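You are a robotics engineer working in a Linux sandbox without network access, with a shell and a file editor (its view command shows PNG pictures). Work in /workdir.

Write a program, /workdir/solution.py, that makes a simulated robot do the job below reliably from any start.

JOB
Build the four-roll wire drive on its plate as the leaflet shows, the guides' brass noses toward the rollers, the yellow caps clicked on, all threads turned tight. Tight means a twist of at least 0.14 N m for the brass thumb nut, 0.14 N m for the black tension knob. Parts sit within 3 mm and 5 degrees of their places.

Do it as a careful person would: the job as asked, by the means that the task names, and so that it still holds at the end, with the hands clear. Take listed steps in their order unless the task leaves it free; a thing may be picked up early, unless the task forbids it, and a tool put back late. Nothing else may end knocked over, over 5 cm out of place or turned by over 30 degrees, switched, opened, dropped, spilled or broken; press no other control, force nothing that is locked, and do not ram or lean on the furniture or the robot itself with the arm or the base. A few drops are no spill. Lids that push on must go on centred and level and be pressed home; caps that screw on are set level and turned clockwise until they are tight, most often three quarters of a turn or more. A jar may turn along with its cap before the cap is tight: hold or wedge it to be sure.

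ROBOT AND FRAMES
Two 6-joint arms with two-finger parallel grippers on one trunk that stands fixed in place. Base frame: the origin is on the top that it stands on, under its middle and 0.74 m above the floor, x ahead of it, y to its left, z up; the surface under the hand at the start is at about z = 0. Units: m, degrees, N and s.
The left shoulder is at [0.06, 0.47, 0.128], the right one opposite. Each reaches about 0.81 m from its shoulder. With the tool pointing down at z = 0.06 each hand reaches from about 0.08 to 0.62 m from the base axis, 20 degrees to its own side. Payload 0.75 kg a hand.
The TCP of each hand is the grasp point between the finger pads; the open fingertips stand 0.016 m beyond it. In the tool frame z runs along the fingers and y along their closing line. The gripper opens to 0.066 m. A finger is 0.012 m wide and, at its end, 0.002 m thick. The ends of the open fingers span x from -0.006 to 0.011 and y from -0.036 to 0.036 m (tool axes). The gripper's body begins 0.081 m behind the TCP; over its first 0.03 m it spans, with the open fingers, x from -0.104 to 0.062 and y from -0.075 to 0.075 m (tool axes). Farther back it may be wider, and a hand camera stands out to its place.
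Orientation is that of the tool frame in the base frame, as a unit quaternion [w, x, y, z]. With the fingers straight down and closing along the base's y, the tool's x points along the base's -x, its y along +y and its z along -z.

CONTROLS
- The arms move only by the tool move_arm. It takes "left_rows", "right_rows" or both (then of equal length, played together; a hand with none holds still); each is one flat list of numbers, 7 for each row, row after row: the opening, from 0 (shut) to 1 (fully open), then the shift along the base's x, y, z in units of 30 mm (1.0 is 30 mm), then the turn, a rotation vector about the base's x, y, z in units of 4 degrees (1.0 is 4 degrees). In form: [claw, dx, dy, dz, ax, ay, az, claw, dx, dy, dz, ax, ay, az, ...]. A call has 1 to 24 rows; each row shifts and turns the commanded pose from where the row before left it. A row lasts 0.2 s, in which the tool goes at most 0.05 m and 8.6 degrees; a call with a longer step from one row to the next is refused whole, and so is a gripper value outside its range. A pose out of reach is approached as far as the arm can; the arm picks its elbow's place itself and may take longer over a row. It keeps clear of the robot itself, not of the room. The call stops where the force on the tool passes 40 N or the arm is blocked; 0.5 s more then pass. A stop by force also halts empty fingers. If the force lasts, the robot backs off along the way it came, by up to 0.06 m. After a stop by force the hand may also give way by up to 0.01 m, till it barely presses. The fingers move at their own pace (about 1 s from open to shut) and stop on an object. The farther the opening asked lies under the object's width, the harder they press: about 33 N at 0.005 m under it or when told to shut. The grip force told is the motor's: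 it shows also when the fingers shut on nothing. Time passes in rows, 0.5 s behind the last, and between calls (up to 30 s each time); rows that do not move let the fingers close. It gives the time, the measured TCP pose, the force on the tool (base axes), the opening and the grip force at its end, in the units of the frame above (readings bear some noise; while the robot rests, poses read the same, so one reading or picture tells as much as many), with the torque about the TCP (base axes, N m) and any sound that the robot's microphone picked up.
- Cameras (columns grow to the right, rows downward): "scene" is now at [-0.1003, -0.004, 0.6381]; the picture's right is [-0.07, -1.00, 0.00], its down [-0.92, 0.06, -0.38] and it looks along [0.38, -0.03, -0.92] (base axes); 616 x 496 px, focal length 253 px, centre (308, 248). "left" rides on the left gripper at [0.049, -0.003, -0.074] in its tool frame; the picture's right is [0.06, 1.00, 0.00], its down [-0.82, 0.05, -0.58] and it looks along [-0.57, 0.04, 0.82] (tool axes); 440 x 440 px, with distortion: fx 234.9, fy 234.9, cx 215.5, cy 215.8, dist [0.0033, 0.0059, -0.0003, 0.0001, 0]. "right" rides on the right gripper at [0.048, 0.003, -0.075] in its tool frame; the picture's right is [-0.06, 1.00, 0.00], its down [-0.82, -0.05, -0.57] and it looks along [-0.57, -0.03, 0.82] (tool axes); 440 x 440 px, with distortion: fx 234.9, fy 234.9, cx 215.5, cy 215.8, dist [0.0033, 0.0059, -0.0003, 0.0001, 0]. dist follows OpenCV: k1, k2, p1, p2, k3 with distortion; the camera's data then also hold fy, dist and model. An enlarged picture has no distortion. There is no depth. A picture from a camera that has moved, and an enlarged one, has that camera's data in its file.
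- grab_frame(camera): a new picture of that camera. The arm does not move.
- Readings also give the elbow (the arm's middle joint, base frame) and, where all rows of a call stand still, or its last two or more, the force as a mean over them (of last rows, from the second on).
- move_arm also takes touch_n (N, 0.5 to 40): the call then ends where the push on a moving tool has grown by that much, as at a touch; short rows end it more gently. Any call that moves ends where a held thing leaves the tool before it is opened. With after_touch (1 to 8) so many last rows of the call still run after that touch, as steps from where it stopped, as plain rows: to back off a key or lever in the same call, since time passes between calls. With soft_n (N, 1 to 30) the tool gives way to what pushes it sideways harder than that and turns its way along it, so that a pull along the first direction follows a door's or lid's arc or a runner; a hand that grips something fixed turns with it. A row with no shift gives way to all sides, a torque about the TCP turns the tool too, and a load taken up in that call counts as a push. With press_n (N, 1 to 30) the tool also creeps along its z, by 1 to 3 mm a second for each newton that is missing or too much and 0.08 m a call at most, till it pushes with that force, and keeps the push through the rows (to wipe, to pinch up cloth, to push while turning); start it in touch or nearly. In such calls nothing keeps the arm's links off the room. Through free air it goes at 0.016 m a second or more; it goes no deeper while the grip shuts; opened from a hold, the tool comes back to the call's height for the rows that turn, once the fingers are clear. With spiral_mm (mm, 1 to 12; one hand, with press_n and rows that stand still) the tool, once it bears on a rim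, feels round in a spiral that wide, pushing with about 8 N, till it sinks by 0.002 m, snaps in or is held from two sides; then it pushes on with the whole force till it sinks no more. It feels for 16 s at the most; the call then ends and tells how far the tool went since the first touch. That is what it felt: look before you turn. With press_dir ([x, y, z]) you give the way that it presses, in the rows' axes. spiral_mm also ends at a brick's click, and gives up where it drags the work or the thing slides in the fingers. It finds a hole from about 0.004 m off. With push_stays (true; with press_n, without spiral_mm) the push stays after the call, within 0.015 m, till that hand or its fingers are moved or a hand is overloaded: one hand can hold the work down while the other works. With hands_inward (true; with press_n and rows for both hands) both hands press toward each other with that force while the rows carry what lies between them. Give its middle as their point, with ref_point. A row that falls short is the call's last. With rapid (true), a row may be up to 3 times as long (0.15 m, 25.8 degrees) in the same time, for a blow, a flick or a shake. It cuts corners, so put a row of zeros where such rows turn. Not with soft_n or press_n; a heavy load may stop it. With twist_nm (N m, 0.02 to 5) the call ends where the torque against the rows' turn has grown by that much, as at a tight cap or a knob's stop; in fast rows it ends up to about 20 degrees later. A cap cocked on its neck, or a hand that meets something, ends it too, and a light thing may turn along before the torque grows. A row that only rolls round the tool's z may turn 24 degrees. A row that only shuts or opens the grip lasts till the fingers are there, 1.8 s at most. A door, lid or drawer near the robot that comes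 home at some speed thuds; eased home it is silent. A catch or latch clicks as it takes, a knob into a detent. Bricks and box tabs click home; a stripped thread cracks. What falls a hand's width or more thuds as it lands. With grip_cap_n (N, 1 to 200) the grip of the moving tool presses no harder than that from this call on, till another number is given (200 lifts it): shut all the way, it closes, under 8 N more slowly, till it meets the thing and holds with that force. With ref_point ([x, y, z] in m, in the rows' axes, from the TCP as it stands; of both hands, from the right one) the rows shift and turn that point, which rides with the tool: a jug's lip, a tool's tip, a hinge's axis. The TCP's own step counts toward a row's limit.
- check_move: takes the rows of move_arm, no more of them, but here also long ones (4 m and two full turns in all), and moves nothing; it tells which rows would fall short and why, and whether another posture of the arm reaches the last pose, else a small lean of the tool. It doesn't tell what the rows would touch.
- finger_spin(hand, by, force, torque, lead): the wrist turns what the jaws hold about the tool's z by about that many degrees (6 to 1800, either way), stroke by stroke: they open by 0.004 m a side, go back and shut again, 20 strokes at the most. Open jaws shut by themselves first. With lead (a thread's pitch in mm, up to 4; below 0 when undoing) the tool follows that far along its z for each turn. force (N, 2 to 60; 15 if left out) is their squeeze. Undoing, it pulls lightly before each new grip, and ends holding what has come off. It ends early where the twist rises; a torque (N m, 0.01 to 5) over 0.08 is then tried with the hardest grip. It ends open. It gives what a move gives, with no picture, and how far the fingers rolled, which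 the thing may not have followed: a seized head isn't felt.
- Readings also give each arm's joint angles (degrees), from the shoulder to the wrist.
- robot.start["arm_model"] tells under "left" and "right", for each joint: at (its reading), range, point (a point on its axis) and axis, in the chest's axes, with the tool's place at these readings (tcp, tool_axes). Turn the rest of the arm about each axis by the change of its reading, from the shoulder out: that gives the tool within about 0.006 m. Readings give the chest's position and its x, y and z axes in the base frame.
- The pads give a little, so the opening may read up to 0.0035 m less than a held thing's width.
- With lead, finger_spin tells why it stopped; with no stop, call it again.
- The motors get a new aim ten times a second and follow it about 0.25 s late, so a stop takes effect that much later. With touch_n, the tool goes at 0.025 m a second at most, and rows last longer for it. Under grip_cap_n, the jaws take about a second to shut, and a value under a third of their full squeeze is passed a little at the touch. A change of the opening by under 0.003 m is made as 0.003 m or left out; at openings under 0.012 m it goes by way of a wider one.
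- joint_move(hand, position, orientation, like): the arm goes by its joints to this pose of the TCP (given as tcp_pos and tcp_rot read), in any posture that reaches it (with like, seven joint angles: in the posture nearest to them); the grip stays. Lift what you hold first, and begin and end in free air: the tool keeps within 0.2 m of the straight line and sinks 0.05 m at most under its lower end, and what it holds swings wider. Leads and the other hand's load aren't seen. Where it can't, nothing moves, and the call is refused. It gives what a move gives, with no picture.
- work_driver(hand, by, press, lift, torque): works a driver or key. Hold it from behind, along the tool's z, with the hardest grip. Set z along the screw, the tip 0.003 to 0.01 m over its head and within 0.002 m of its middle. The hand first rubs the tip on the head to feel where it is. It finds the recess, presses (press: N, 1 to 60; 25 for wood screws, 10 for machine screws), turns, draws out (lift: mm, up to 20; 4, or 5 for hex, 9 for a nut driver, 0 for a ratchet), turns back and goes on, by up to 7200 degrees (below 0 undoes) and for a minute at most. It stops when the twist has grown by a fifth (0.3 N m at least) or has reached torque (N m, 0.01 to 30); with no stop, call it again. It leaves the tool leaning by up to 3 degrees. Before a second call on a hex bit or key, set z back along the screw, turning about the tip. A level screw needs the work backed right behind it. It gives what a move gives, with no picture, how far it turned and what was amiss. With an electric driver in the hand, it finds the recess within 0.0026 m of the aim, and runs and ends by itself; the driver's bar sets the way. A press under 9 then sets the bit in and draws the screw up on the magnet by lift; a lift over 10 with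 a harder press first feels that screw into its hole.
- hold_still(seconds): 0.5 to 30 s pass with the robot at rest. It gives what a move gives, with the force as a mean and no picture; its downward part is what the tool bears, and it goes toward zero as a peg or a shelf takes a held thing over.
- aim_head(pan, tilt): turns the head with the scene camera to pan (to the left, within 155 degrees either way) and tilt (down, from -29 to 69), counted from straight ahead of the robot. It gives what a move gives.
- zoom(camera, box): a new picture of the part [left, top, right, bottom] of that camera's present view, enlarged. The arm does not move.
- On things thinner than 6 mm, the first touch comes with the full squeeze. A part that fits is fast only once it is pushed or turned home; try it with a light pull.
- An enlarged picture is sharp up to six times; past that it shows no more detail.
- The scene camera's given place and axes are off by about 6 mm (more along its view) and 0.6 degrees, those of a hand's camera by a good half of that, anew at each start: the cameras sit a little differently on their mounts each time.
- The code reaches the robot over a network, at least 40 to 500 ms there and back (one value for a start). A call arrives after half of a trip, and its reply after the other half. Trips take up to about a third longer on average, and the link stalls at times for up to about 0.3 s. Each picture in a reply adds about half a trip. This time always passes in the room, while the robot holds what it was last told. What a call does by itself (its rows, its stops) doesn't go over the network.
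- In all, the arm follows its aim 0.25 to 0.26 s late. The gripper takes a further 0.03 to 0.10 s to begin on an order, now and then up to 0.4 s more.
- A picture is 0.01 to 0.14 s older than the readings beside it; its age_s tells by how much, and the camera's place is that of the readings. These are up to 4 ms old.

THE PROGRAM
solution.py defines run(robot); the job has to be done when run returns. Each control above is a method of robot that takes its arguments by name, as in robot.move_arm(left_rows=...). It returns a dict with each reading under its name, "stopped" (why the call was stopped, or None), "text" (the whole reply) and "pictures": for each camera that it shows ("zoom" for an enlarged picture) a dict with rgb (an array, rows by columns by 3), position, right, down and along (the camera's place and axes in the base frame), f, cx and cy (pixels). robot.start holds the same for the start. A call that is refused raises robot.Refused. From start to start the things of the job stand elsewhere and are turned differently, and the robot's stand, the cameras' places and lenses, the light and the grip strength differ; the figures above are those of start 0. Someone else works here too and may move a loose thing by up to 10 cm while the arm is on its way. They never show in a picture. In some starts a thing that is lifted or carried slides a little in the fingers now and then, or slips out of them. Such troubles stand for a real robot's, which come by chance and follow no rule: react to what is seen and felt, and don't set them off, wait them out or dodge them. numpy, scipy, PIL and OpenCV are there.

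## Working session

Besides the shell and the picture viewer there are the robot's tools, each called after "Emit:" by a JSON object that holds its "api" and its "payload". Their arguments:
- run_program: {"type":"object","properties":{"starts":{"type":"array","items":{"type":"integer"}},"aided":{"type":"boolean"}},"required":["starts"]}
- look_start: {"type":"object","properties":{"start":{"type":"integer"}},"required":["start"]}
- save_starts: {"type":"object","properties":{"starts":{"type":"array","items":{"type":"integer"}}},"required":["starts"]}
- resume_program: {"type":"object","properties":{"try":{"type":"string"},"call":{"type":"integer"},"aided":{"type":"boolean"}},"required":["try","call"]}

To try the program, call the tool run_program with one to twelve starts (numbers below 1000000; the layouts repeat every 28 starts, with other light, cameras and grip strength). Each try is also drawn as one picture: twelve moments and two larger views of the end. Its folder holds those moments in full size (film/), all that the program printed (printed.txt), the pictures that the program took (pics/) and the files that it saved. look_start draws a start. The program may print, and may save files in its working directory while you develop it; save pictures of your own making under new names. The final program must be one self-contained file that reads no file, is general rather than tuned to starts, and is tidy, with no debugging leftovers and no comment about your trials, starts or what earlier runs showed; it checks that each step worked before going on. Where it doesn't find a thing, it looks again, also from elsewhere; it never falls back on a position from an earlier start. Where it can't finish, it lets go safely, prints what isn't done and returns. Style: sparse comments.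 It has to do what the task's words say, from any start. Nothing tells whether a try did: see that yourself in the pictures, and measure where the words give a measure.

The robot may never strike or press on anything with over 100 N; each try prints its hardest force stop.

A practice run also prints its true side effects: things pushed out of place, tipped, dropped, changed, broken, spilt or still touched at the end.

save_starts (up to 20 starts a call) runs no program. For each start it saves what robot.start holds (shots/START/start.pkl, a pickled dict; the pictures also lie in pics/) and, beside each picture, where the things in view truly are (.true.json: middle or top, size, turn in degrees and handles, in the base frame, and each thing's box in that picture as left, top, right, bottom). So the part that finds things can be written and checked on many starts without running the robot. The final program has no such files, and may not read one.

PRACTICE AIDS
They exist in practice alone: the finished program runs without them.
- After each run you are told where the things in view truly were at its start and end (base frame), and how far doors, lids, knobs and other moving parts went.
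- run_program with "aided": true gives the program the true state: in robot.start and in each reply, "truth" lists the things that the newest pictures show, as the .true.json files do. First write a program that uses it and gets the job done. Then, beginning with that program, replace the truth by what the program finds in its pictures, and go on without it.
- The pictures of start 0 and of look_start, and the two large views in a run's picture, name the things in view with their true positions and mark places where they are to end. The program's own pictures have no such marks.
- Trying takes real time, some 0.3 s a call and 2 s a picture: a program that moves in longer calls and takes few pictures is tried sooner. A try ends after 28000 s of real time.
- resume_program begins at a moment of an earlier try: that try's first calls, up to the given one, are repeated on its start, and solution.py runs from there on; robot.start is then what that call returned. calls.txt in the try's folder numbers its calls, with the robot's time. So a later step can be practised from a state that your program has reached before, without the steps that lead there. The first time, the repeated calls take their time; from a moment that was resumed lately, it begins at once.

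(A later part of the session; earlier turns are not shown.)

```bash
cd /workdir && cat src/e_calib.py src/e_detect.py src/e_grasp.py
```

```text
# ---------------------------------------------------------------- calibration

UNITS = np.array([1, 1, 1, DEG, DEG, DEG])


class Sighting:
    """A fitted pose in a hand camera's frame, weighted by the fit's and the readings' uncertainty."""

    def __init__(self, arm, view, fit):
        R, t = fit.T[:3, :3], fit.T[:3, 3]
        carry = np.block([[R, np.cross(t, R.T).T], [np.zeros((3, 3)), R]])
        spread = carry @ np.linalg.inv(fit.information) @ carry.T + np.diag((UNITS * ([0.25] * 3 + [0.08] * 3)) ** 2)
        self.arm, self.q, self.T = arm, view.q, fit.T
        self.weight = np.linalg.cholesky(np.linalg.inv(spread)).T

    def miss(self, expected):
        return self.weight @ step_of(expected @ inv(self.T))


class Calibration:
    """Solves for the joints' errors, the cameras' mounts and the plate's place from what the hands saw."""

    ARM_SPREAD = np.array([2, 2, 2, 3, 3, 3, 0.15, 0.15, 0.3, 5, 5, 5, 0.35, 0.35, 0.35])
    PLATE_SPREAD = np.array([8, 8, 0.3, 0.8])

    def __init__(self, arms, plate):
        self.arms, self.plate, self.first_plate = arms, plate, plate
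        self.of_fingers, self.of_plate = [], []
        self.x = np.zeros(34)

    def adopt(self, x):
        for arm, part in zip(self.arms, x[:30].reshape(2, 15)):
            arm.errors, arm.mount = part[:9], arm.reported_mount @ nudge(part[9:] * UNITS)
        self.plate = self.first_plate @ upright(x[30:33], x[33])

    def misses(self, x):
        self.adopt(x)
        return np.concatenate([x / np.r_[self.ARM_SPREAD, self.ARM_SPREAD, self.PLATE_SPREAD],
                               *(s.miss(inv(s.arm.mount)) for s in self.of_fingers),
                               *(s.miss(inv(s.arm.true_pose(s.q) @ s.arm.mount) @ self.plate) for s in self.of_plate)])

    def solve(self):
        self.x = least_squares(self.misses, self.x, loss="soft_l1", f_scale=3, max_nfev=15, ftol=1e-3).x
        self.adopt(self.x)

    def see_fingers(self, arm, view):
        solids, T = view.fingers[0]
        start, _ = sweep(view, solids, [pose((0, 0, depth)) @ T for depth in (-8, -4, 0, 4, 8)], 36, 3)
        fit = Fit(view, solids, start, [5, 5, 5, 0.4, 0.4, 0.4], (8, 5, 3, 2, 2))
        log('fingers', arm.side, fit.support, fit.count, step_of(fit.T @ arm.reported_mount) / UNITS) #D
        if fit.support > 0.5 and fit.count > 40:
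            self.of_fingers.append(Sighting(arm, view, fit))
            self.solve()
            return True
        return False


# ---------------------------------------------------------------- finding things in pictures

def from_above(view, image, height, xs, ys):
    """A picture of the view laid out on a level plane, rows along x and columns along y."""
    x, y = np.meshgrid(xs, ys, indexing="ij")
    pixels = view.project(apply(inv(view.pose), np.dstack([x, y, np.full(x.shape, height)])))
    return cv2.remap(image.astype(np.float32), pixels.astype(np.float32), None, cv2.INTER_LINEAR,
                     borderMode=cv2.BORDER_REPLICATE)


def spot_plate(view):
    """The plate's rough pose, by matching the pattern of its bars, tenons and washers."""
    def detail(image):
        image = np.log(image + 20)
        return image - cv2.GaussianBlur(image, (0, 0), 8)

    xs, ys = np.arange(0, 640, 2.0), np.arange(-420, 420, 2.0)
    image = detail(from_above(view, view.smooth, PLATE_HEIGHT + 3, xs, ys))
    marks = [(corners, MATERIALS[m][0]) for corners, m in plate_solids(UP) if m in ("black", "brass")]
    matches = []
    for yaw in range(-180, 180, 4):
        pattern = np.full((140, 140, 3), MATERIALS["plate"][0], np.float32)
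        for corners, colour in marks:
            cells = apply(upright((140, 140, 0), yaw), corners)[:, 1::-1] / 2
            cv2.fillConvexPoly(pattern, cv2.convexHull(np.round(cells * 8).astype(np.int32)), colour, shift=3)
        _, score, _, (j, i) = cv2.minMaxLoc(cv2.matchTemplate(image, detail(pattern), cv2.TM_CCORR))
        matches.append((score, xs[i] + 140, ys[j] + 140, yaw))
    _, x, y, yaw = max(matches)
    return upright((x, y, PLATE_HEIGHT), yaw)


def spot_leaflet(view, plate):
    """The leaflet's pose, from the long bright edge of its foot behind the plate."""
    xs, ys = plate[0, 3] + np.arange(190, 420, 2.0), np.arange(-480, 480, 2.0)
    grey = np.log(from_above(view, view.smooth.mean(2), 0, xs, ys) + 20)
    rise = np.clip(np.gradient(grey, axis=0), -0.02, 0.08)
    matches = []
    for yaw in np.arange(-10, 10.1, 0.5):
        edge = np.zeros((41, 211), np.float32)
        slant = round(105 * np.sin(yaw * DEG))
        cv2.line(edge, (0, 20 + slant), (210, 20 - slant), 1.0)
        _, score, _, (j, i) = cv2.minMaxLoc(cv2.matchTemplate(rise, edge, cv2.TM_CCORR))
        matches.append((score, xs[i + 20], ys[j + 105], yaw))
    _, x, y, yaw = max(matches)
    return upright((x, y, 0), yaw) @ pose(turn=rot([0, LEAFLET_LEAN * DEG, 0]))


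class Colours:
    """Which pixels show each material, judged against the table round them; fixtures are left out."""

    def __init__(self, view, fixtures):
        self.view = view
        hidden = (paint(view, fixtures)[0] > 0).astype(np.uint8)
        hidden[[0, -1]] = hidden[:, [0, -1]] = 1
        self.open = cv2.dilate(hidden, np.ones((3, 3))) == 0
        small, usable = view.smooth[::4, ::4] + 1, self.open[::4, ::4]
        grey = small.mean(2)
        table = np.median(small[usable & (grey >= np.percentile(grey[usable], 25))], axis=0)
        for blur, least, most in ((25, 0.55, 1.6), (12, 0.7, 1.2), (6, 0.75, 1.12)):
            ratio = small / table
            bare = usable & (ratio.min(2) > least) & (ratio.max(2) < most) & (np.ptp(ratio, axis=2) < 0.15)
            weight = np.dstack([bare] * 3).astype(np.float32)
            table = ((cv2.GaussianBlur(small * weight, (0, 0), blur) + 0.01 * table)
                     / (cv2.GaussianBlur(weight, (0, 0), blur) + 0.01))
        r, g, b = np.moveaxis((view.smooth + 1) / cv2.resize(table, tuple(view.size)), 2, 0)
        golden = (r > 1.03 * g) & (r < 1.5 * g) & (r > 0.3)
        self.masks = {name: mask & self.open for name, mask in {
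            "black": np.maximum(np.maximum(r, g), b) < 0.6 - 1.5 * np.maximum(abs(r - b) - 0.08, 0),
            "cream": (r > 1.09 * b) & (r < 1.5 * b) & (g > 1.03 * b) & (g > 0.55),
            "white": (b > 1.2) & (r < 1.1 * b),
            "red": (r > 1.45 * g) & (b > 0.78 * g) & (r > 0.5),
            "orange": (r > 1.55 * g) & (b < 0.78 * g) & (r > 0.4),
            "green": (g > 1.25 * r) & (g > 1.12 * b) & (g > 0.35),
            "blue": (b > 1.3 * r) & (b > 1.08 * g) & (b > 0.4),
            "yellow": golden & (g > 2.2 * b),
            "brass": golden & (g > 1.35 * b) & (g < 3.8 * b),
        }.items()}

    def silhouette(self, kind, T):
        numbers, _ = paint(self.view, [(kind.plain, T)])
        return np.array([False] + [material == kind.material for _, material in kind.plain])[numbers]

    def agreement(self, kind, T):
        """The share of a part's silhouette that has its colour, less the share of a rim round it."""
        inside = self.silhouette(kind, T)
        rim = cv2.dilate(inside.astype(np.uint8), None, iterations=int(3 * self.view.f / T[2, 3]) + 1) > inside
        mask, shown = self.masks[kind.material], (inside & self.open).sum()
        if shown < max(0.25 * inside.sum(), 30):
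            return 0.0
        return mask[inside].sum() / shown - mask[rim].sum() / ((rim & self.open).sum() + 1)

    def share_shown(self, kind, T):
        corners = self.view.project(apply(T, np.concatenate([corners for corners, _ in kind.plain])))
        inside = self.silhouette(kind, T)
        return self.view.contains(corners).mean() * (inside & self.open).sum() / (inside.sum() + 1)

    def rules_out(self, part):
        """Whether the place of a part shows clearly and has nothing of its colour."""
        T = inv(self.view.pose) @ part.pose
        if not 50 < T[2, 3] < 2.0 * self.view.f or self.share_shown(part.kind, T) < 0.7:
            return False
        return self.masks[part.kind.material][self.silhouette(part.kind, T)].mean() < 0.1

    def nose_evidence(self, kind, T):
        """Positive where brass shows at the place of a guide's nose, negative where it should and does not."""
        nose = (paint(self.view, [(kind.plain, T)])[0] == 1) & self.open
        return (self.masks["brass"][nose] - 0.2).sum()


class Part:
    """A loose part, with how sure the look was that placed it."""

    def __init__(self, kind, T, score=1.0):
        self.kind, self.pose, self.score = kind, T, score

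    @property
    def middle(self):
        return apply(self.pose, UP * self.kind.height / 2)

    def distance(self, place):
        return np.hypot(*(self.middle - place)[:2])


def fit_standing(view, kind, place, fixtures, reach=8.0):
    """Fits a part that stands on the table within so many mm of a place."""
    yaws = np.arange(0, kind.period, 15) if kind.is_guide else [0]
    guesses = [inv(view.pose) @ upright((*place[:2], 0), yaw) for yaw in yaws]
    scale = view.f / guesses[0][2, 3]
    T, _ = sweep(view, kind.plain, guesses, reach * scale, max(1.0, scale), before=fixtures)
    return Fit(view, kind.plain, T, [5, 5, 0.5, 0.2, 0.2, 10], (max(3, 2 * scale), 2.5, 2), before=fixtures, spacing=2.0)


def find_parts(colours, fixtures, kinds, farthest):
    """The parts of these kinds that stand on the table in a view, up to so far from the camera."""
    view, found = colours.view, []
    xs, ys = np.arange(-45, 720, 3.0), np.arange(-600, 630, 3.0)
    for kind in kinds:
        coloured_height = kind.height * (1.0 if kind.material in ("white", "red", "green") else 0.5)
        density = cv2.GaussianBlur(from_above(view, colours.masks[kind.material], coloured_height, xs, ys), (0, 0), 3.6)
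        for i, j in np.argwhere((density > 0.15) & (density < 0.995) & (density == cv2.dilate(density, np.ones((9, 9))))):
            seen_at = apply(inv(view.pose), (xs[i], ys[j], coloured_height))
            if not view.contains(view.project(seen_at), 4) or seen_at[2] < 50 or np.linalg.norm(seen_at) > farthest:
                continue
            fit = fit_standing(view, kind, (xs[i], ys[j]), fixtures, 10)
            T, agreement = fit.T, colours.agreement(kind, fit.T)
            if agreement < 0.35 or fit.support < 0.35 or abs((view.pose @ T)[2, 3]) > 5:
                continue
            if kind.period == 360:
                T = max((T, T @ upright((0, 0, 0), 180)), key=lambda T: colours.nose_evidence(kind, T))
            score = (2 * agreement + fit.support) / 3 * (0.6 + 0.4 * colours.share_shown(kind, T))
            T = view.pose @ T
            found.append(Part(kind, upright(T[:3, 3], yaw_of(T) if kind.is_guide else 0), score))
            found[-1].dbg = (agreement, fit.support) #D
    return found


def distinct(parts):
    """The surest of those parts that claim the same place."""
    kept = []
    for part in sorted(parts, key=lambda part: -part.score):
        if all(part.distance(other.middle) > 20 for other in kept):
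            kept.append(part)
    return kept


# ---------------------------------------------------------------- grasps and the room they need

LEANS = (0, 10, -10, 20, -20, 30, -30)
PAD_DEPTH = 12.0


class Obstacle:
    """The upright box or cylinder round a solid, reaching down without end."""

    def __init__(self, corners, T, owner=None):
        low, high = corners.min(0), corners.max(0)
        middle, half = (low + high)[:2] / 2, (high - low)[:2] / 2
        is_round = np.linalg.norm(corners[:, :2] - middle, axis=1).max() < 1.05 * half.min()
        self.radius = half.min() if is_round else 0.0
        self.half, self.owner = half - self.radius, owner
        self.to_own = inv(T @ pose((*middle, high[2])))

    def distance(self, points):
        p = apply(self.to_own, points)
        beyond = np.abs(p[..., :2]) - self.half
        side = np.linalg.norm(np.maximum(beyond, 0), axis=-1) + np.minimum(beyond.max(-1), 0) - self.radius
        return np.hypot(np.maximum(side, 0), np.maximum(p[..., 2], 0)) + np.minimum(np.maximum(side, p[..., 2]), 0)


def clearance(obstacles, points, enough=30.0):
    """The least distance of each set of points (the last two axes) from the obstacles."""
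    flat = points.reshape(-1, 3)
    least = np.full(len(flat), enough)
    for obstacle in obstacles:
        near = np.abs(flat @ obstacle.to_own[0, :3] + obstacle.to_own[0, 3]) < obstacle.half[0] + obstacle.radius + enough
        if near.any():
            least[near] = np.minimum(least[near], obstacle.distance(flat[near]))
    return least.reshape(points.shape[:-1]).min(-1)


def finger_points(opening):
    """Points along the fingers' edges, most closely toward their tips."""
    (lower, _), _, (upper, _), _ = fingers(opening)
    rim = np.r_[np.eye(4), [[0, 0.5, 0, 0.5]]]
    shares = np.r_[0:0.5:0.06, 0.6:1.01:0.2][:, None, None]
    points = np.r_[(rim @ (lower[:4] * (1 - shares) + lower[4:] * shares)).reshape(-1, 3), upper]
    return np.r_[points, points * [1, -1, 1]]


def body_points():
    """Points on the gripper's rail, camera and bracket."""
    rail = [(x, y, -81) for x in (-30, 30) for y in range(-75, 76, 25)]
    camera = [(70, y, z) for y in (-18, 18) for z in (-62, -110)]
    bracket = [(x, y, z) for x in (-104, -65) for y in (-50, 0, 50) for z in (-81, -140)]
    return np.array(rail + camera + bracket, float)


class Grasp:
    """A way to hold a part: the hand turned about the part's axis and leaning about its closing line."""

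    def __init__(self, kind, turn, lean):
        self.kind, self.turn, self.lean = kind, turn, lean
        lengthwise = kind.is_guide and turn % 180 != 0
        self.width, height = (23.0, 26.0) if lengthwise else (kind.grip_width, kind.grip_height)
        self.frame = upright((0, 0, height + FINGERTIP - PAD_DEPTH), turn)
        self.hold = pose((0 if kind in (NUT, KNOB) else 2.5, 0, PAD_DEPTH)) @ inv(tool_at((0, 0, 0), 0, lean))
        self.style = (lean, turn % kind.period if kind.is_guide else 0)
        self.awkwardness = (lean / 20) ** 2 + 4 * lengthwise
        self.opening = FULL_OPENING

    def tool(self, T):
        """The tool's pose for the part at pose T."""
        return T @ self.frame @ inv(self.hold)


def best_grasps(arms, obstacles, kind, T, lift, gaps, leans=LEANS):
    """For each arm and style of grasp, the cost and the best grasp that is free from a pose to so far above it."""
    grasps = [Grasp(kind, turn, lean) for lean in leans for turn in range(0, 360, 90 if kind.is_guide else 15)]
    tools = np.array([grasp.tool(T) for grasp in grasps])
    close = [obstacle for obstacle in obstacles if obstacle.distance(T[:3, 3]) < 130]
    body_room = clearance(obstacles, np.array([apply(tool, body_points()) for tool in tools]))
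    finger_room = np.array([clearance(close, np.array([apply(tool, finger_points(grasp.width + 2 * gap))
                                                       for grasp, tool in zip(grasps, tools)])) for gap in gaps])
    margins = np.minimum(finger_room, 1.5 * np.array(gaps)[:, None])
    best = {}
    for grasp, tool, room, margin in zip(grasps, tools, body_room, margins.T):
        grasp.opening = grasp.width + 2 * gaps[margin.argmax()]
        grasp.room = margin.max()
        if room < 10 or grasp.room < 1.5:
            continue
        for arm in arms:
            ease = min(arm.ease(tool), arm.ease(raised(tool, lift)))
            if ease < 0:
                continue
            twist = wrap(yaw_of(T) + grasp.turn - arm.bearing(T[:3, 3])[0])
            cost = grasp.awkwardness + 12 / grasp.room + 20 / room + 12 / (ease + 4) + (twist / 120) ** 2
            if cost < best.get((arm, grasp.style), (np.inf,))[0]:
                best[arm, grasp.style] = cost, grasp
    return best
```

```bash
cd /workdir && cat src/f_bench.py src/g_job.py exp/dev.py exp/e7.py
```

```text
# ---------------------------------------------------------------- the bench

class Bench:
    """What is known of the plate, the loose parts and the leaflet, and the looking that keeps it up to date."""

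    def __init__(self, robot):
        self.robot = robot
        self.arms = [Arm(robot, side) for side in ("left", "right")]
        self.lens = View(robot.start["pictures"]["scene"])
        self.parts, self.mounted = [], []
        self.stands = [lathe("mixed", (52, 0), (45, 60), sides=12)]
        self.stands += [lathe("mixed", *profile, at=arm.shoulder[:2], sides=12)
                        for arm in self.arms for profile in (((106, 0), (106, 22)), ((65, 0), (65, 160)))]
        self.stands += [block("mixed", (x - 200, x - 60), (y - 56, y + 56), (0, 70)) for x, y, _ in
                        (arm.shoulder for arm in self.arms)]
        self.calibration = self.leaflet = None
        self.head_error = np.eye(4)

    @property
    def plate(self):
        return self.calibration.plate

    def overlook(self, middle, width):
        """A picture from the scene camera; middle and width are in focal lengths from its axis."""
        half = self.lens.size / self.lens.size[0] * min(width * self.lens.f, self.lens.size[0]) / 2
        middle = np.clip(self.lens.centre + np.array(middle) * self.lens.f, half, self.lens.size - half)
        box = np.round(np.r_[middle - half, middle + half]).astype(int).tolist()
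        view = View(self.robot.zoom(camera="scene", box=box)["pictures"]["zoom"])
        view.pose = view.reported @ self.head_error
        view.fingers = [(fingers(arm.width), inv(view.pose) @ arm.tool) for arm in self.arms]
        return view

    def fixtures(self, view):
        """Everything known that is not a loose part and may cover the table in a view."""
        base = inv(view.pose)
        return [(self.stands, base), (LEAFLET, base @ self.leaflet), *view.fingers,
                ([(corners, "mixed") for corners, _ in plate_solids(UP, self.mounted)], base @ self.plate)]

    def obstacles(self, but=None):
        """What the hands must keep clear of, but for one loose part."""
        behind_leaflet = block("mixed", (-3, 200), (-220, 220), (0, 320))
        pole = lathe("mixed", (28, 0), (28, 700), at=(-10, 0), sides=12)
        bodies = [([*self.stands, pole], np.eye(4)), ([behind_leaflet], self.leaflet),
                  (plate_solids(UP), self.plate), *((seat.kind.plain, self.plate @ seat.pose) for seat in self.mounted),
                  *((part.kind.plain, part.pose) for part in self.parts if part is not but)]
        return [Obstacle(corners, T) for solids, T in bodies for corners, _ in solids]

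    def take_in(self, views, farthest=np.inf):
        """Brings the list of loose parts up to date with what these views show."""
        kinds = [kind for kind in KINDS if any(seat.kind is kind and seat not in self.mounted for seat in SEATS)]
        solid = [Obstacle(plate_solids(UP)[2][0], self.plate)] + [Obstacle(corners, np.eye(4)) for corners, _ in self.stands]
        found = []
        for view in views:
            fixtures = self.fixtures(view)
            colours = Colours(view, fixtures)
            self.parts = [part for part in self.parts if not colours.rules_out(part)]
            found += find_parts(colours, fixtures, kinds, farthest)
        found = distinct(part for part in found if clearance(solid, part.pose[None, :3, 3]) > part.kind.grip_width / 2 - 3)
        self.parts = found + [part for part in self.parts if all(part.distance(new.middle) > 22 for new in found)]
        for p in found: log('   found', p.kind.name, p.pose[:3, 3], round(yaw_of(p.pose)), p.score, np.array(p.dbg)) #D
        return found

    def survey(self):
        self.take_in([self.overlook((aside, 0.08), 1.12) for aside in (-0.52, 0, 0.52)])

    def set_up(self):
        """Finds the plate, calibrates both arms and the scene camera on it, and finds the parts."""
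        for arm in self.arms:
            arm.jump(arm.park)
        view, fit = self.find_plate()
        for arm in self.arms:
            self.calibrate(arm)
            arm.glide(arm.park)
        self.head_error = inv(view.reported) @ self.plate @ inv(fit.T)
        self.survey()

    def find_plate(self):
        for pan, tilt in ((0, 60), (0, 52), (15, 60), (-15, 60)):
            self.robot.aim_head(pan=pan, tilt=tilt)
            wide = self.overlook((0, 0.08), 1.12)
            T = inv(wide.reported) @ spot_plate(wide)
            close = self.overlook(T[:2, 3] / T[2, 3], 300 / T[2, 3])
            fit = Fit(close, plate_solids(inv(T)[:3, 3]), T, [6, 6, 8, 0.6, 0.6, 3], (16, 10, 6, 3, 2))
            log('plate', fit.support, fit.count, step_of(close.reported @ fit.T) / UNITS) #D
            if fit.support > 0.6 and fit.count > 150:
                seen = close.reported @ fit.T
                self.leaflet = spot_leaflet(wide, seen)
                self.calibration = Calibration(self.arms, upright((*seen[:2, 3], PLATE_HEIGHT), yaw_of(seen)))
                return close, fit
        raise Trouble("the plate was not found")

    def see_plate(self, view, rough=False, before=()):
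        """Fits the plate in a hand camera's picture; None if too little of it shows."""
        T = inv(view.pose) @ self.plate
        solids = plate_solids(inv(T)[:3, 3], self.mounted)
        before = [*view.fingers, *before]
        if rough:
            guesses = [T @ upright((0, 0, dz), yaw) for dz in (-14, 0, 14) for yaw in range(-9, 10, 3)]
            T, _ = sweep(view, solids, guesses, view.f * 0.22, 3, before=before)
            fit = Fit(view, solids, T, [10, 10, 10, 5, 5, 5], (10, 8, 6, 4, 2.5, 2), before=before)
        else:
            fit = Fit(view, solids, T, [3, 3, 3, 1, 1, 1], (5, 3, 2), before=before)
        log('see plate', fit.support, fit.count, step_of(inv(self.plate) @ view.pose @ fit.T) / UNITS) #D
        return fit if fit.support > 0.65 and fit.count > 60 else None

    def calibrate(self, arm):
        """Looks at the fingers, then at the plate from several sides."""
        direction, distance = arm.bearing(self.plate[:3, 3])
        far = min(distance, 525)
        stations = [(0, far, 140, 0, 0), (7, far, 150, -60, 0), (0, distance - 190, 130, 0, 20),
                    (-7, far, 150, 60, 0), (0, far - 60, 170, 25, 0), (0, far - 60, 150, -25, 10)]
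        fingers_seen = plate_seen = 0
        for aside, out, height, heading, lean in stations:
            arm.glide(tool_at(arm.out_at(direction + aside, out, height), direction + heading, lean))
            view = arm.look()
            if fingers_seen < 2:
                fingers_seen += self.calibration.see_fingers(arm, view)
            fit = self.see_plate(view, rough=True)
            if fit:
                plate_seen += 1
                self.calibration.of_plate.append(Sighting(arm, view, fit))
                self.calibration.solve()
                log('calib', self.calibration.x) #D
            if plate_seen >= 4 and fingers_seen:
                return
        raise Trouble(f"the {arm.side} hand camera could not be calibrated")


# ---------------------------------------------------------------- the job

CARRY_HEIGHT = 150.0
HOVER = 42.0
PICK_GAPS, RELEASE_GAPS = (8, 5, 3), (4, 2.5)


class Load:
    """A part in the fingers, with its hold as the hand camera last saw it."""

    def __init__(self, arm, grasp):
        self.arm, self.grasp, self.kind, self.hold = arm, grasp, grasp.kind, grasp.hold
        self.solids = [(apply(inv(grasp.frame), corners), material) for corners, material in self.kind.fine]
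        self.phase, self.support = 0.0, 0.6

    @property
    def in_camera(self):
        return inv(self.arm.mount) @ self.hold @ upright((0, 0, 0), self.phase)

    @property
    def foot(self):
        """The part's pose in the tool frame."""
        return self.hold @ inv(self.grasp.frame)

    def measure(self):
        arm = self.arm
        middle = self.in_camera[:3, 3]
        view = arm.look(220 + middle[:2] / middle[2] * 235, 180)
        scene = {"before" if self.kind in (DRIVE_GEAR, HUB_GEAR) else "behind": view.fingers}
        toothed = self.kind.period and not self.kind.is_guide
        phases = np.linspace(-0.5, 0.5, 7)[1:] * self.kind.period if toothed else [0]
        fits = []
        for pitch in (0, -6, 6, -13, 13, -22, 22):
            tipped = inv(arm.mount) @ self.hold @ pose(turn=rot([0, pitch * DEG, 0]))
            guesses = [pose(tipped[:3, 3] * farther) @ tipped @ upright((0, 0, 0), phase)
                       for phase in phases for farther in (-0.04, 0, 0.04)]
            T, _ = sweep(view, self.solids, guesses, 30, 2, **scene)
            fits.append(Fit(view, self.solids, T, [3, 3, 3, 0.5, 2, 3], (6, 4, 3, 2, 2), **scene))
            if fits[-1].support > 0.9 * self.support:
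                break
        fit = max(fits, key=lambda fit: fit.support)
        self.support = fit.support
        seen = arm.mount @ fit.T
        log('hold', len(fits), fit.support, fit.count, step_of(inv(self.grasp.hold) @ seen) / UNITS, 'width', arm.width) #D
        self.phase = 0.0 if self.kind.is_guide else yaw_of(inv(self.grasp.hold) @ seen)
        self.hold = seen @ upright((0, 0, 0), -self.phase)


class Job:
    def __init__(self, robot):
        self.robot, self.bench = robot, Bench(robot)
        self.load = None

    def travel(self, arm, goal):
        """Takes a hand up, across and down to a pose, round the leaflet if need be."""
        for other in self.bench.arms:
            if other is not arm and np.linalg.norm(other.tool[:3, 3] - other.park[:3, 3]) > 30:
                self.travel(other, other.park)
        if np.hypot(*(arm.tool - goal)[:2, 3]) < 15 and np.linalg.norm(step_of(inv(goal) @ arm.tool)[3:]) < 12 * DEG:
            return arm.glide(goal)
        start, end = self.aloft(arm, arm.tool), self.aloft(arm, goal)
        obstacles, hand = self.bench.obstacles(), np.r_[body_points(), finger_points(FULL_OPENING)[::9] + 15 * UP]
        for limit in (800, 500, 440, 380, 320):
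            route = [self.between(arm, start, end, share, limit) for share in (0.2, 0.5, 0.8)]
            knots = [arm.joints_for(T) for T in (start, *route, end)]
            passing = [arm.true_pose(a + (b - a) * share) for a, b in zip(knots, knots[1:]) for share in (0.25, 0.75)]
            room = clearance(obstacles, np.array([apply(T, hand) for T in (start, end, *passing)]), 15.0)
            if room[2:].min() >= room[:2].min() - 1:
                break
        log('travel', arm.side, limit, room) #D
        arm.glide(start, *route, end, goal)

    @staticmethod
    def aloft(arm, T):
        """The pose at carrying height above another, leaning outward where the arm would fall short."""
        T = raised(T, max(0.0, CARRY_HEIGHT - T[2, 3]))
        sideways = rot(UP * arm.bearing(T[:3, 3])[0] * DEG)[:, 1]
        leaning = [pose(T[:3, 3], rot(-sideways * lean * DEG) @ T[:3, :3]) for lean in (0, 3, -3, 6, -6, 10, -10, 15, 20)]
        return max(leaning, key=lambda T: min(arm.ease(T), 4))

    @staticmethod
    def between(arm, start, end, share, limit):
        a, b = arm.joints_for(start), arm.joints_for(end)
        T = arm.true_pose(a + (b - a) * share)
        direction, distance = arm.bearing(T[:3, 3])
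        return pose(arm.out_at(direction, min(distance, limit), max(T[2, 3], CARRY_HEIGHT)), T[:3, :3])

    def picks(self, part):
        return best_grasps(self.bench.arms, self.bench.obstacles(part), part.kind, part.pose, HOVER, PICK_GAPS)

    def plan(self, seat):
        bench = self.bench
        mounts = best_grasps(bench.arms, bench.obstacles(), seat.kind, bench.plate @ seat.pose, seat.top - seat.height + 10,
                             RELEASE_GAPS, (0,) if seat.kind in (NUT, KNOB) else LEANS)
        plans = [(cost + mounts[key][0], key[0], part, grasp, mounts[key][1])
                 for part in bench.parts if part.kind is seat.kind
                 for key, (cost, grasp) in self.picks(part).items() if key in mounts]
        return min(plans, key=lambda plan: plan[0])[1:]

    def fetch(self, seat):
        bench = self.bench
        for _ in range(6):
            arm, part, grasp, mount = self.plan(seat)
            log('plan', seat.name, arm.side, part.pose[:3, 3], 'pick', grasp.turn, grasp.lean, grasp.room, grasp.opening, 'mount', mount.turn, mount.room) #D
            hover = raised(grasp.tool(part.pose), HOVER)
            off = step_of(inv(hover) @ arm.tool)
            if np.linalg.norm(off[:3]) < 20 and np.linalg.norm(off[3:]) < 20 * DEG:
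                break
            arm.opening = FULL_OPENING
            self.travel(arm, hover)
            bench.take_in([arm.look()], 230)
        goal = self.goal = grasp.tool(part.pose)
        arm.opening = grasp.opening
        arm.glide(hover, raised(goal, 4), speed=14)
        view = arm.look()
        fit = fit_standing(view, part.kind, part.pose[:3, 3], bench.fixtures(view), 5)
        pads, target = grasp.hold[:3, 3], apply(view.pose @ fit.T, grasp.frame[:3, 3])
        for _ in range(4):
            miss = target - apply(arm.tool, pads)
            log('at part', fit.support, fit.count, miss, (view.pose @ fit.T)[:3, 3]) #D
            if np.abs(miss).max() < 1.0:
                break
            arm.inch(miss, pads)
        arm.grip(0)
        log('gripped', arm.width, arm.reply[arm.side + '_grip_force']) #D
        arm.glide(hover, speed=20)
        bench.parts.remove(part)
        self.load = Load(arm, mount)
        self.load.measure()

    def locate(self):
        """The plate's pose as the hand that holds the load sees it."""
        load = self.load
        view = load.arm.look()
        fit = self.bench.see_plate(view, before=[(load.solids, load.in_camera)])
        return view.pose @ fit.T if fit else self.bench.plate

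    def line_up(self, seat, aside=(0, 0)):
        load = self.load
        arm, point = load.arm, load.foot[:3, 3]
        for attempt in range(8):
            plate = self.locate()
            foot = arm.tool @ load.foot
            miss = apply(plate, (*seat.at + aside, seat.entry)) - foot[:3, 3]
            above = -miss[2]
            miss -= above * arm.sinking(point)
            spin = wrap(yaw_of(plate @ seat.pose) - yaw_of(foot)) * seat.kind.is_guide
            log('align', miss[:2], above, spin) #D
            spare = above - (seat.top - seat.entry)
            if np.hypot(*miss[:2]) < 0.5 + 0.05 * attempt and spare < 9 and abs(spin) < 1:
                break
            arm.inch(miss + (0 if 2 < spare < 8 else spare - 5) * arm.sinking(point), point, spin, True)
        return plate, above, miss

    def mount(self, seat, offsets=(0, 0, 0)):
        load, bench = self.load, self.bench
        arm = load.arm
        where = lambda: step_of(inv(plate @ upright((*seat.at, 0), yaw_of(seat.pose))) @ arm.tool @ load.foot) / UNITS
        plate = bench.plate
        for k, offset in enumerate(offsets):
            if k == 0 or tilt_of(arm.tool @ load.foot) > 4:
                q = arm.joints_for(raised(plate @ seat.pose, seat.entry - seat.height) @ inv(load.foot))
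                q[1] += (seat.top - seat.entry + 10) / arm.jacobian(q, load.foot[:3, 3])[2, 1]
                self.travel(arm, arm.true_pose(q))
            load.measure()
            a = np.random.rand() * 6.28
            aside = offset * np.array([np.cos(a), np.sin(a)])
            plate, above, miss = self.line_up(seat, aside)
            arm.sink(above + 6, load.foot[:3, 3])
            depth = seat.entry - where()[2]
            log('PUSH', seat.name, 'off (tool xy)', (np.r_[aside - miss[:2], 0] @ arm.tool[:3, :3])[:2], np.hypot(*aside - miss[:2]), 'depth', depth, where(), arm.force) #D
            for wiggle in (2, 4):
                if depth < 2.5:
                    arm.press(2.5, load.foot[:3, 3], wiggle)
                    depth = seat.entry - where()[2]
                    log('WIGGLE', wiggle, depth, where(), arm.force) #D
            if depth > 2:
                break
            if k < len(offsets) - 1:
                arm.sink(-(seat.top - seat.entry + 6 + depth), load.foot[:3, 3])
        if depth < 2 and seat.kind not in (CAP, NUT, KNOB):
            raise Trouble("did not enter")
        if seat.kind not in (CAP, NUT, KNOB):
            arm.glide(plate @ seat.pose @ inv(load.foot), speed=6, free=False)
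            log('down', where(), arm.force) #D
        if seat.kind in (NUT, KNOB):
            load.measure()
            plate = self.locate()
            log('seen', where(), arm.force) #D
            for _ in range(3):
                arm.read(self.robot.finger_spin(hand=arm.side, by=720, lead=1.0, torque=0.2))
                log('SPUN', where(), arm.force, arm.width, arm.q / DEG) #D
                arm.look((220, 200), 180)
                if 'twist' in arm.reply['text'] and arm.reply['stopped']:
                    break
            arm.opening = arm.width
            arm.back_off(40)
        else:
            arm.press(25 if seat.kind is CAP else 3, load.foot[:3, 3])
            log('pressed', where(), arm.force) #D
            load.measure()
            plate = self.locate()
            log('SEEN', seat.height, where(), arm.force) #D
            arm.grip(load.grasp.opening)
            arm.glide(raised(arm.tool, 35), speed=15)
        self.load = None
        bench.mounted.append(seat)



import pickle, time, traceback
np.set_printoptions(suppress=True,precision=2,linewidth=250)
LOG=[]
_LOGF=open('dev.txt','w')
def log(*a):
    print(f'[{len(LOG)-1} {LOG[-1][2].get("clock",0) if LOG else 0:.0f}]',*[round(float(x),2) if isinstance(x,(float,np.floating)) else x for x in a],file=_LOGF,flush=True)
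class Proxy:
    def __init__(s,r): s._r=r; s.start=r.start; s.Refused=r.Refused; LOG.append(('start',{},r.start))
    def __getattr__(s,n):
        def f(**k):
            r=getattr(s._r,n)(**k); LOG.append((n,k,r))
            extra=[l for l in r['text'].split('\n') if not l.startswith(('clock','left_','right_','chest','head pan','left joints allow','right joints allow')) ] if n not in('zoom','grab_frame','check_move') else []
            if extra: log('TEXT',n,extra)
            return r
        return f
def dump():
    for n,k,r in LOG:
        for p in r.get('pictures',{}).values():
            if 'rgb' in p: p['png']=cv2.imencode('.png',p.pop('rgb'))[1]
    pickle.dump(LOG,open('log.pkl','wb'))
def run(robot):
    robot=Proxy(robot)
    try:
        j=Job(robot); b=j.bench
        b.set_up()
        if b.plate[0,3]<230:
            arm=b.arms[0]; OUT=[]
            def chk(T):
                s=np.r_[(T[:3,3]-arm.aim[:3,3])/30,rotvec(T[:3,:3]@arm.aim[:3,:3].T)/DEG/4]
                r=robot.check_move(left_rows=[0.5,*s]); OUT.append((T,r['text'])); return r
            for tw in (0,45,90,135,160):
                arm.glide(tool_at(arm.out_at(0,260,150),tw))
                for lean in (-30,-15,0,15):
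                    for r in (125,145,165,190,220): chk(tool_at(arm.out_at(0,r,22),tw,lean))
            for tw in (0,45,90,-45,-90):
                arm.glide(tool_at((110,120,160),-85+tw))
                for lean in (0,15):
                    for p in ((0,100),(0,130),(0,170),(70,70),(95,95),(90,0),(115,0),(140,0)): chk(tool_at((*p,22),-85+tw,lean))
            pickle.dump(OUT,open('chk.pkl','wb')); return
        for seat in [SEATS[k] for k in (14,16,12,15,17,13,9,10,11)]:
            for _ in range(3):
                try: j.fetch(seat); j.mount(seat,(1.8,0,0) if seat in (SEATS[15],SEATS[17],SEATS[13]) or seat.kind.is_guide else (0,0)); break
                except Trouble as e:
                    log('TROUBLE',e)
                    for a in b.arms: a.opening=50; a.back_off(); a.jump(a.park)
                    b.survey()
    except Exception: log(traceback.format_exc())
    finally: dump()
```

```bash
cd /workdir && ls runs/ | tail -30; grep -n -E "TEXT|SPUN|PUSH|WIGGLE|seen|TROUBLE|Traceback|Error|Refused" runs/014_start3/dev.txt | cut -c1-700; echo ------; grep -n -E "TEXT|SPUN|PUSH|WIGGLE|\] seen|TROUBLE|Traceback|Error|Refused" runs/014_start10/dev.txt | cut -c1-700 | head -70
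```

```text
006_start1
006_start2
006_start3
007_start0
008_start0
008_start1
009_start10
009_start11
009_start12
009_start13
009_start2
009_start3
009_start4
009_start5
009_start6
009_start7
009_start8
009_start9
010_start2
010_start3
011_start2
012_start10
012_start3
012_start4
013_start10
013_start2
013_start3
014_start10
014_start2
014_start3
73:[40 70] PUSH brass thumb nut (front left) off (tool xy) [-0.29  0.06] 0.3 depth 2.7 [ 0.04 -0.27 30.3  -1.72  0.22 -0.13] [-3.6 -9.9 -3. ]
76:[42 0] seen [ 0.23  0.2  29.8  -0.36 -0.15  0.06] [-3.6 -9.9 -3. ]
77:[43 133] TEXT finger_spin ['fingers rolled: 319.0', 'strokes: 7']
78:[43 133] SPUN [  -2.56   -5.73   21.14   -2.08   -5.7  -173.49] [ 0.   1.2 -0.6] 55.9 [ 69.38  51.22  33.47   0.53 100.84 172.5 ]
79:[45 159] TEXT finger_spin ['fingers rolled: 3.0', 'strokes: 3', 'stopped: the arm has no room for the strokes']
80:[45 159] SPUN [  -1.13   -6.48   23.39   -2.61   -5.67 -156.21] [4.  9.6 3.6] 23.2 [ 69.24  52.44  30.71   0.52 102.99 155.1 ]
81:[47 189] TEXT finger_spin ['fingers rolled: 3.0', 'strokes: 3', 'stopped: the arm has no room for the strokes']
82:[47 189] SPUN [  -1.95   -7.97   19.58   -3.05   -6.51 -166.02] [-1.7 -2.9  0.5] 21.7 [ 69.17  52.19  31.95   0.72 102.38 164.9 ]
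83:[49 191] TEXT move_arm ['right hand out of reach, approached as far as the arm can: row 4 (row 4: the arm is stretched; short by 0.008 m and 0.0 degrees)']
109:[66 220] PUSH black tension knob (left) off (tool xy) [-0.26  0.47] 0.53 depth 5.14 [ 0.88  0.71 32.36  0.38 -0.04  0.14] [ 1.   1.1 -2.7]
112:[68 0] seen [ 0.83  0.75 32.43 -0.05  0.34  0.28] [ 1.   1.1 -2.7]
113:[69 280] TEXT finger_spin ['fingers rolled: 630.0', 'strokes: 8']
114:[69 280] SPUN [   0.59    5.06   26.3     0.17    3.25 -156.04] [ 0.2 -0.6  0.6] 43.3 [  54.44   20.85   86.3    -0.13   74.59 -159.2 ]
115:[71 362] TEXT finger_spin ['fingers rolled: 531.0', 'strokes: 5']
116:[71 362] SPUN [   0.43    0.7     6.43    1.49    4.24 -173.29] [-1.   1.1  1. ] 66.1 [  55.31   22.66   87.45   -1.24   71.63 -175.2 ]
117:[73 426] TEXT finger_spin ['fingers rolled: 161.0', 'strokes: 3']
118:[73 426] SPUN [   0.37    5.85   -1.88    1.78    6.51 -173.8 ] [ 1.4 -1.4  0.6] 66.1 [  55.42   23.31   88.15   -2.23   71.45 -175.3 ]
119:[74 0] Traceback (most recent call last):
136:Refused: 1.0015151515151517 is not a number from 0 to 1
------
82:[46 80] PUSH brass thumb nut (front left) off (tool xy) [ 0.65 -0.23] 0.69 depth 2.75 [ 0.67 -0.64 30.25  0.04 -0.63 -0.14] [3.3 8.9 6.2]
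85:[48 0] seen [ 0.18 -0.09 29.82  0.24 -0.26 -0.25] [3.3 8.9 6.2]
86:[49 156] TEXT finger_spin ['fingers rolled: 284.0', 'strokes: 7']
87:[49 156] SPUN [  1.12  -6.11  15.2   -1.06   3.64 179.66] [1.5 5.4 0.7] 65.8 [ 69.55  48.62  39.     0.38  96.38 175.3 ]
88:[51 209] TEXT finger_spin ['stopped: the force on the tool changed by as much as was asked; the commanded pose is now the measured one', 'fingers rolled: 2.0', 'strokes: 2']
89:[51 209] SPUN [ -0.1   -8.49  43.32  -0.23   5.06 179.86] [-2.9 -7.8 -3.1] 65.9 [ 69.5   50.72  29.66   0.57 104.66 175.  ]
90:[53 269] TEXT finger_spin ['stopped: the force on the tool changed by as much as was asked; the commanded pose is now the measured one', 'fingers rolled: 53.0', 'strokes: 2']
91:[53 269] SPUN [  5.12  -3.73  26.52   0.57   5.39 179.34] [2.6 7.2 0.6] 65.9 [ 69.01  53.94  26.71   0.97 104.76 175.1 ]
92:[55 271] TEXT move_arm ['right hand out of reach, approached as far as the arm can: row 3 (row 3: joint 6 at its end (1 is at the shoulder); short by 0.007 m and 0.0 degrees)']
131:[79 308] PUSH black tension knob (left) off (tool xy) [-0.54  0.02] 0.54 depth 5.61 [ 1.16  0.37 31.89 -0.05  0.35 -0.25] [ 1.5 -1.9  1.2]
134:[81 0] seen [ 1.84 -0.79 31.04 -1.3  -0.95 -0.34] [ 1.5 -1.9  1.2]
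135:[82 370] TEXT finger_spin ['fingers rolled: 510.0', 'strokes: 4']
136:[82 370] SPUN [  -1.36   -0.72   15.91   -0.21   -1.15 -153.35] [ 2.7 -3.3  1.4] 65.4 [  54.32   19.88   89.35    0.75   69.95 -158.1 ]
137:[84 435] TEXT finger_spin ['fingers rolled: 306.0', 'strokes: 3']
138:[84 435] SPUN [   0.04   -0.42    4.71    0.61   -1.46 -161.3 ] [ 1.9 -2.6  0.2] 65.4 [  54.33   20.37   90.86    0.41   67.47 -165.9 ]
139:[86 510] TEXT finger_spin ['fingers rolled: 358.0', 'strokes: 5', 'stopped: it turns too hard, or the strokes slip, at about 0.12 N m']
140:[86 510] SPUN [  0.2   -5.42   2.2   -1.91  -2.1  -43.45] [-1.5  2.6  0.1] 65.8 [ 54.25  20.88  90.58   1.14  67.16 -48.4 ]
176:[111 550] PUSH yellow axle cap (rear left) off (tool xy) [ 0.39 -0.3 ] 0.49 depth 0.17 [-0.15 -0.92 31.83 -1.88  0.3  -0.12] [-2.8 -7.1 -1.9]
177:[112 554] WIGGLE 2 5.91 [ 0.57 -0.62 26.09 -2.05  0.56 -0.19] [ 0.5 -0.6 -4. ]
178:[113 556] TEXT move_arm ['heard: snap']
212:[134 586] PUSH brass thumb nut (front right) off (tool xy) [0.28 1.43] 1.46 depth 1.9 [ 0.6   0.83 31.1   3.14 -1.52 -0.36] [0.7 1.2 1.4]
213:[135 589] WIGGLE 2 1.9 [ 0.55  0.85 31.1   3.18 -1.41 -0.44] [ 0.   2.7 -0.5]
214:[136 593] WIGGLE 4 2.21 [ 0.43  0.91 30.79  3.32 -1.16 -0.62] [ 0.5  2.1 -0.2]
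217:[138 0] seen [ 0.58  1.1  30.81  3.2  -1.53 -0.69] [ 0.5  2.1 -0.2]
218:[139 670] TEXT finger_spin ['fingers rolled: 442.0', 'strokes: 6']
219:[139 670] SPUN [  -0.99   -3.15   20.02   -5.6    -6.   -169.23] [-0.3 -0.3  0.7] 65.8 [ 65.85  29.59  72.66   2.28  80.92 175.3 ]
220:[141 729] TEXT finger_spin ['fingers rolled: 129.0', 'strokes: 6', 'stopped: the arm has no room for the strokes']
221:[141 729] SPUN [  -0.84   -3.95   19.45   -5.77   -6.19 -149.8 ] [2.8 4.8 0.8] 21.1 [ 65.61  30.42  71.4    2.8   82.49 155.6 ]
222:[143 808] TEXT finger_spin ['fingers rolled: 362.0', 'strokes: 4']
223:[143 808] SPUN [ -2.57   0.5    8.91   6.35   4.14 103.65] [0.9 1.6 0.3] 65.9 [ 65.71  30.99  72.49   2.91  80.39 -98.3 ]
254:[166 842] PUSH black tension knob (right) off (tool xy) [-1.94 -0.73] 2.07 depth 0.6 [ 1.61  0.22 36.9   0.39 -0.86  0.05] [-0.5 -0.8  2.4]
255:[167 846] WIGGLE 2 4.98 [ 1.36 -1.07 32.52  0.3  -0.41 -0.23] [-0.7 -1.1 -2.2]
258:[169 0] seen [ 0.89 -1.18 33.48 -0.33 -0.07 -0.3 ] [-0.7 -1.1 -2.2]
259:[170 917] TEXT finger_spin ['fingers rolled: 371.0', 'strokes: 5']
260:[170 917] SPUN [   1.51   -1.88   25.07    1.83    1.88 -174.85] [ 0.4 -0.4  0.7] 65.8 [ 56.22  26.47  76.62   0.77  78.15 171.1 ]
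261:[172 992] TEXT finger_spin ['fingers rolled: 109.0', 'strokes: 3']
262:[172 992] SPUN [   2.59   -1.31   22.52    1.88    1.21 -116.83] [-1. -1. -1.] 65.9 [ 56.29  26.52  77.06   0.6   77.46 113.2 ]
263:[174 1070] TEXT finger_spin ['fingers rolled: 338.0', 'strokes: 4']
264:[174 1070] SPUN [   1.75    0.52   15.14    1.72    2.59 -143.93] [3.  3.9 0.2] 65.3 [ 56.1   26.96  77.79   1.4   76.01 139.9 ]
287:[192 1097] PUSH yellow axle cap (rear right) off (tool xy) [ 1.14 -1.01] 1.52 depth 0.81 [ 0.03 -0.21 31.19 -0.35 -0.36 -0.13] [ 0.4  0.3 -0.1]
288:[193 1101] WIGGLE 2 5.34 [-0.05  0.03 26.66 -0.39 -0.11 -0.23] [ 1.9  5.  -0.7]
289:[194 1103] TEXT move_arm ['heard: snap']
323:[215 1134] PUSH white middle guide (middle) off (tool xy) [2.19 0.29] 2.21 depth 5.72 [ 0.78  0.42  4.28  0.49  0.78 -0.09] [ 1.3 -4.7  0.2]
352:[235 1164] PUSH blue inlet guide (left) off (tool xy) [ 1.5  -0.67] 1.64 depth 6.36 [ 0.56 -0.11  3.64 -0.17  0.66 -0.44] [-1.   2.  -0.3]
406:[273 1217] PUSH orange outlet guide (right) off (tool xy) [ 2.14 -1.79] 2.79 depth 0.92 [1.45 0.62 9.08 0.01 1.71 0.2 ] [-3.2  5.8 -0.7]
407:[274 1221] WIGGLE 2 5.02 [ 0.6  -0.09  4.98 -0.04  1.79  0.24] [-1.  -1.3 -5. ]
```

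```bash
cd /workdir && cat vt.py; cat runs/014_start3/printed.txt | head -50; ls runs/014_start3
```

```text
from lib import *
import pickle,glob
from PIL import Image
np.set_printoptions(suppress=True,precision=2,linewidth=220)
def load(run): return pickle.load(open(glob.glob(f'/workdir/runs/{run:03d}_*/log.pkl')[0],'rb'))
def pic(e): return list(e[2]['pictures'].values())[0]
def tile(ims,cols,out,labels=None):
    w=max(i.shape[1] for i in ims); h=max(i.shape[0] for i in ims)
    rows=(len(ims)+cols-1)//cols
    o=np.zeros((h*rows,w*cols,3),np.uint8)
    for k,i in enumerate(ims):
        i=np.ascontiguousarray(i).copy()
        if labels is not None: cv2.putText(i,str(labels[k]),(3,14),0,0.5,(255,255,0),1)
        o[(k//cols)*h:(k//cols)*h+i.shape[0],(k%cols)*w:(k%cols)*w+i.shape[1]]=i
    Image.fromarray(o).save('/workdir/v/'+out+'.png')
def draw(view,fits,s=1,gam=0.7):
    im=cv2.resize((255*(view.rgb/255.)**gam).astype('u1'),None,fx=s,fy=s)
    for f in fits:
        if not hasattr(f,'line'): continue
        px=(view.project(apply(f.T,f.line.points))+0.5)*s-0.5
        for p,g in zip(np.round(px).astype(int),f.good):
            if 0<=p[1]<im.shape[0] and 0<=p[0]<im.shape[1]: im[p[1],p[0]]=(0,255,0) if g else (255,0,255)
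    return im
def readT(r,h):
    q=r[h+'_tcp_rot']; return pose(np.array(r[h+'_tcp_pos'])*1e3,Rotation.from_quat([*q[1:],q[0]]).as_matrix())
def pic(e):
    p=dict(list(e[2]['pictures'].values())[0])
    if 'png' in p: p['rgb']=cv2.imdecode(p['png'],1)
    return p

def load(run,start='*'):
    L=pickle.load(open(glob.glob(f'/workdir/runs/{run:03d}_start{start}/log.pkl')[0],'rb'))
    for p in L[0][2].get('pictures',{}).values():
        if 'png' in p: p['rgb']=cv2.imdecode(p['png'],1)
    return L

import lib
lib.log=lambda *a:None
class Replay:
    class Refused(Exception): pass
    def __init__(s,L): s.L=L; s.i=0; s.start=L[0][2]
    def __getattr__(s,n):
        if n.startswith('__'): raise AttributeError(n)
        def f(**k):
            s.i+=1
            while s.L[s.i][0]!=n: s.i+=1
            e=s.L[s.i]; r=dict(e[2])
            if n=='zoom': r['pictures']={'zoom':pic(e)}
            return r
        return f
def replay(run,start):
    """Job after set_up, cached."""
    import os
    L=load(run,start); j=Job(Replay(L)); j.bench.set_up(); return L,j
def handview(L,i,arm):
    k=i-1
    while arm.side+'_width' not in L[k][2]: k-=1
    arm.read(L[k][2]); arm.robot.i=i-1; return arm.look()
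def flat(view,T,z,half=27,res=0.08,rings=(),gain=None):
    """picture laid on plane z of the part at camera pose T"""
    import copy; v=copy.copy(view); v.pose=inv(T); xs=np.arange(-half,half,res)
    im=from_above(v,v.rgb,z,xs,xs); lo,hi=np.percentile(im,[1,97 if gain is None else gain]); im=np.clip((im-lo)/(hi-lo)*255,0,255).astype('u1'); c=len(xs)//2
    for r in range(1,int(half)):
        for dx,dy in((1,0),(-1,0),(0,1),(0,-1)):
            cv2.circle(im,(int(round(c+dx*r/res)),int(round(c+dy*r/res))),2 if r%5==0 else 1,(255,0,0) if r%5==0 else (0,255,0),-1)
    return im
def commands(L,arm):
    """yields (index, joint commands of rows, q after (reading), precise q or None)"""
    aim=None
    for i,(n,k,r) in enumerate(L):
        if n=='joint_move' and k['hand']==arm.side:
            o=k['orientation']; aim=pose(np.array(k['position'])*1e3,Rotation.from_quat([*o[1:],o[0]]).as_matrix())
        if n=='move_arm' and arm.side+'_rows' in k:
            C=[]
            for row in np.reshape(k[arm.side+'_rows'],(-1,7)):
                aim=pose(aim[:3,3]+row[1:4]*30,rot(row[4:]*4*DEG)@aim[:3,:3]); C.append(arm.inverse(aim))
            arm.read(r); q=arm.q; p=None
            if i+1<len(L) and L[i+1][0]=='zoom' and L[i+1][1]['camera']==arm.side:
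                P=L[i+1][2]['pictures']['zoom']; ax=np.array([P[k] for k in ("right","down","along")],float).T
                p=arm.inverse(pose(np.array(P['position'])*1e3,Rotation.from_matrix(ax).as_matrix())@inv(arm.reported_mount))
            yield i,np.array(C),q,p
calls.txt
dev.txt
film
film.png
log.pkl
pics
printed.txt
solution.py
```

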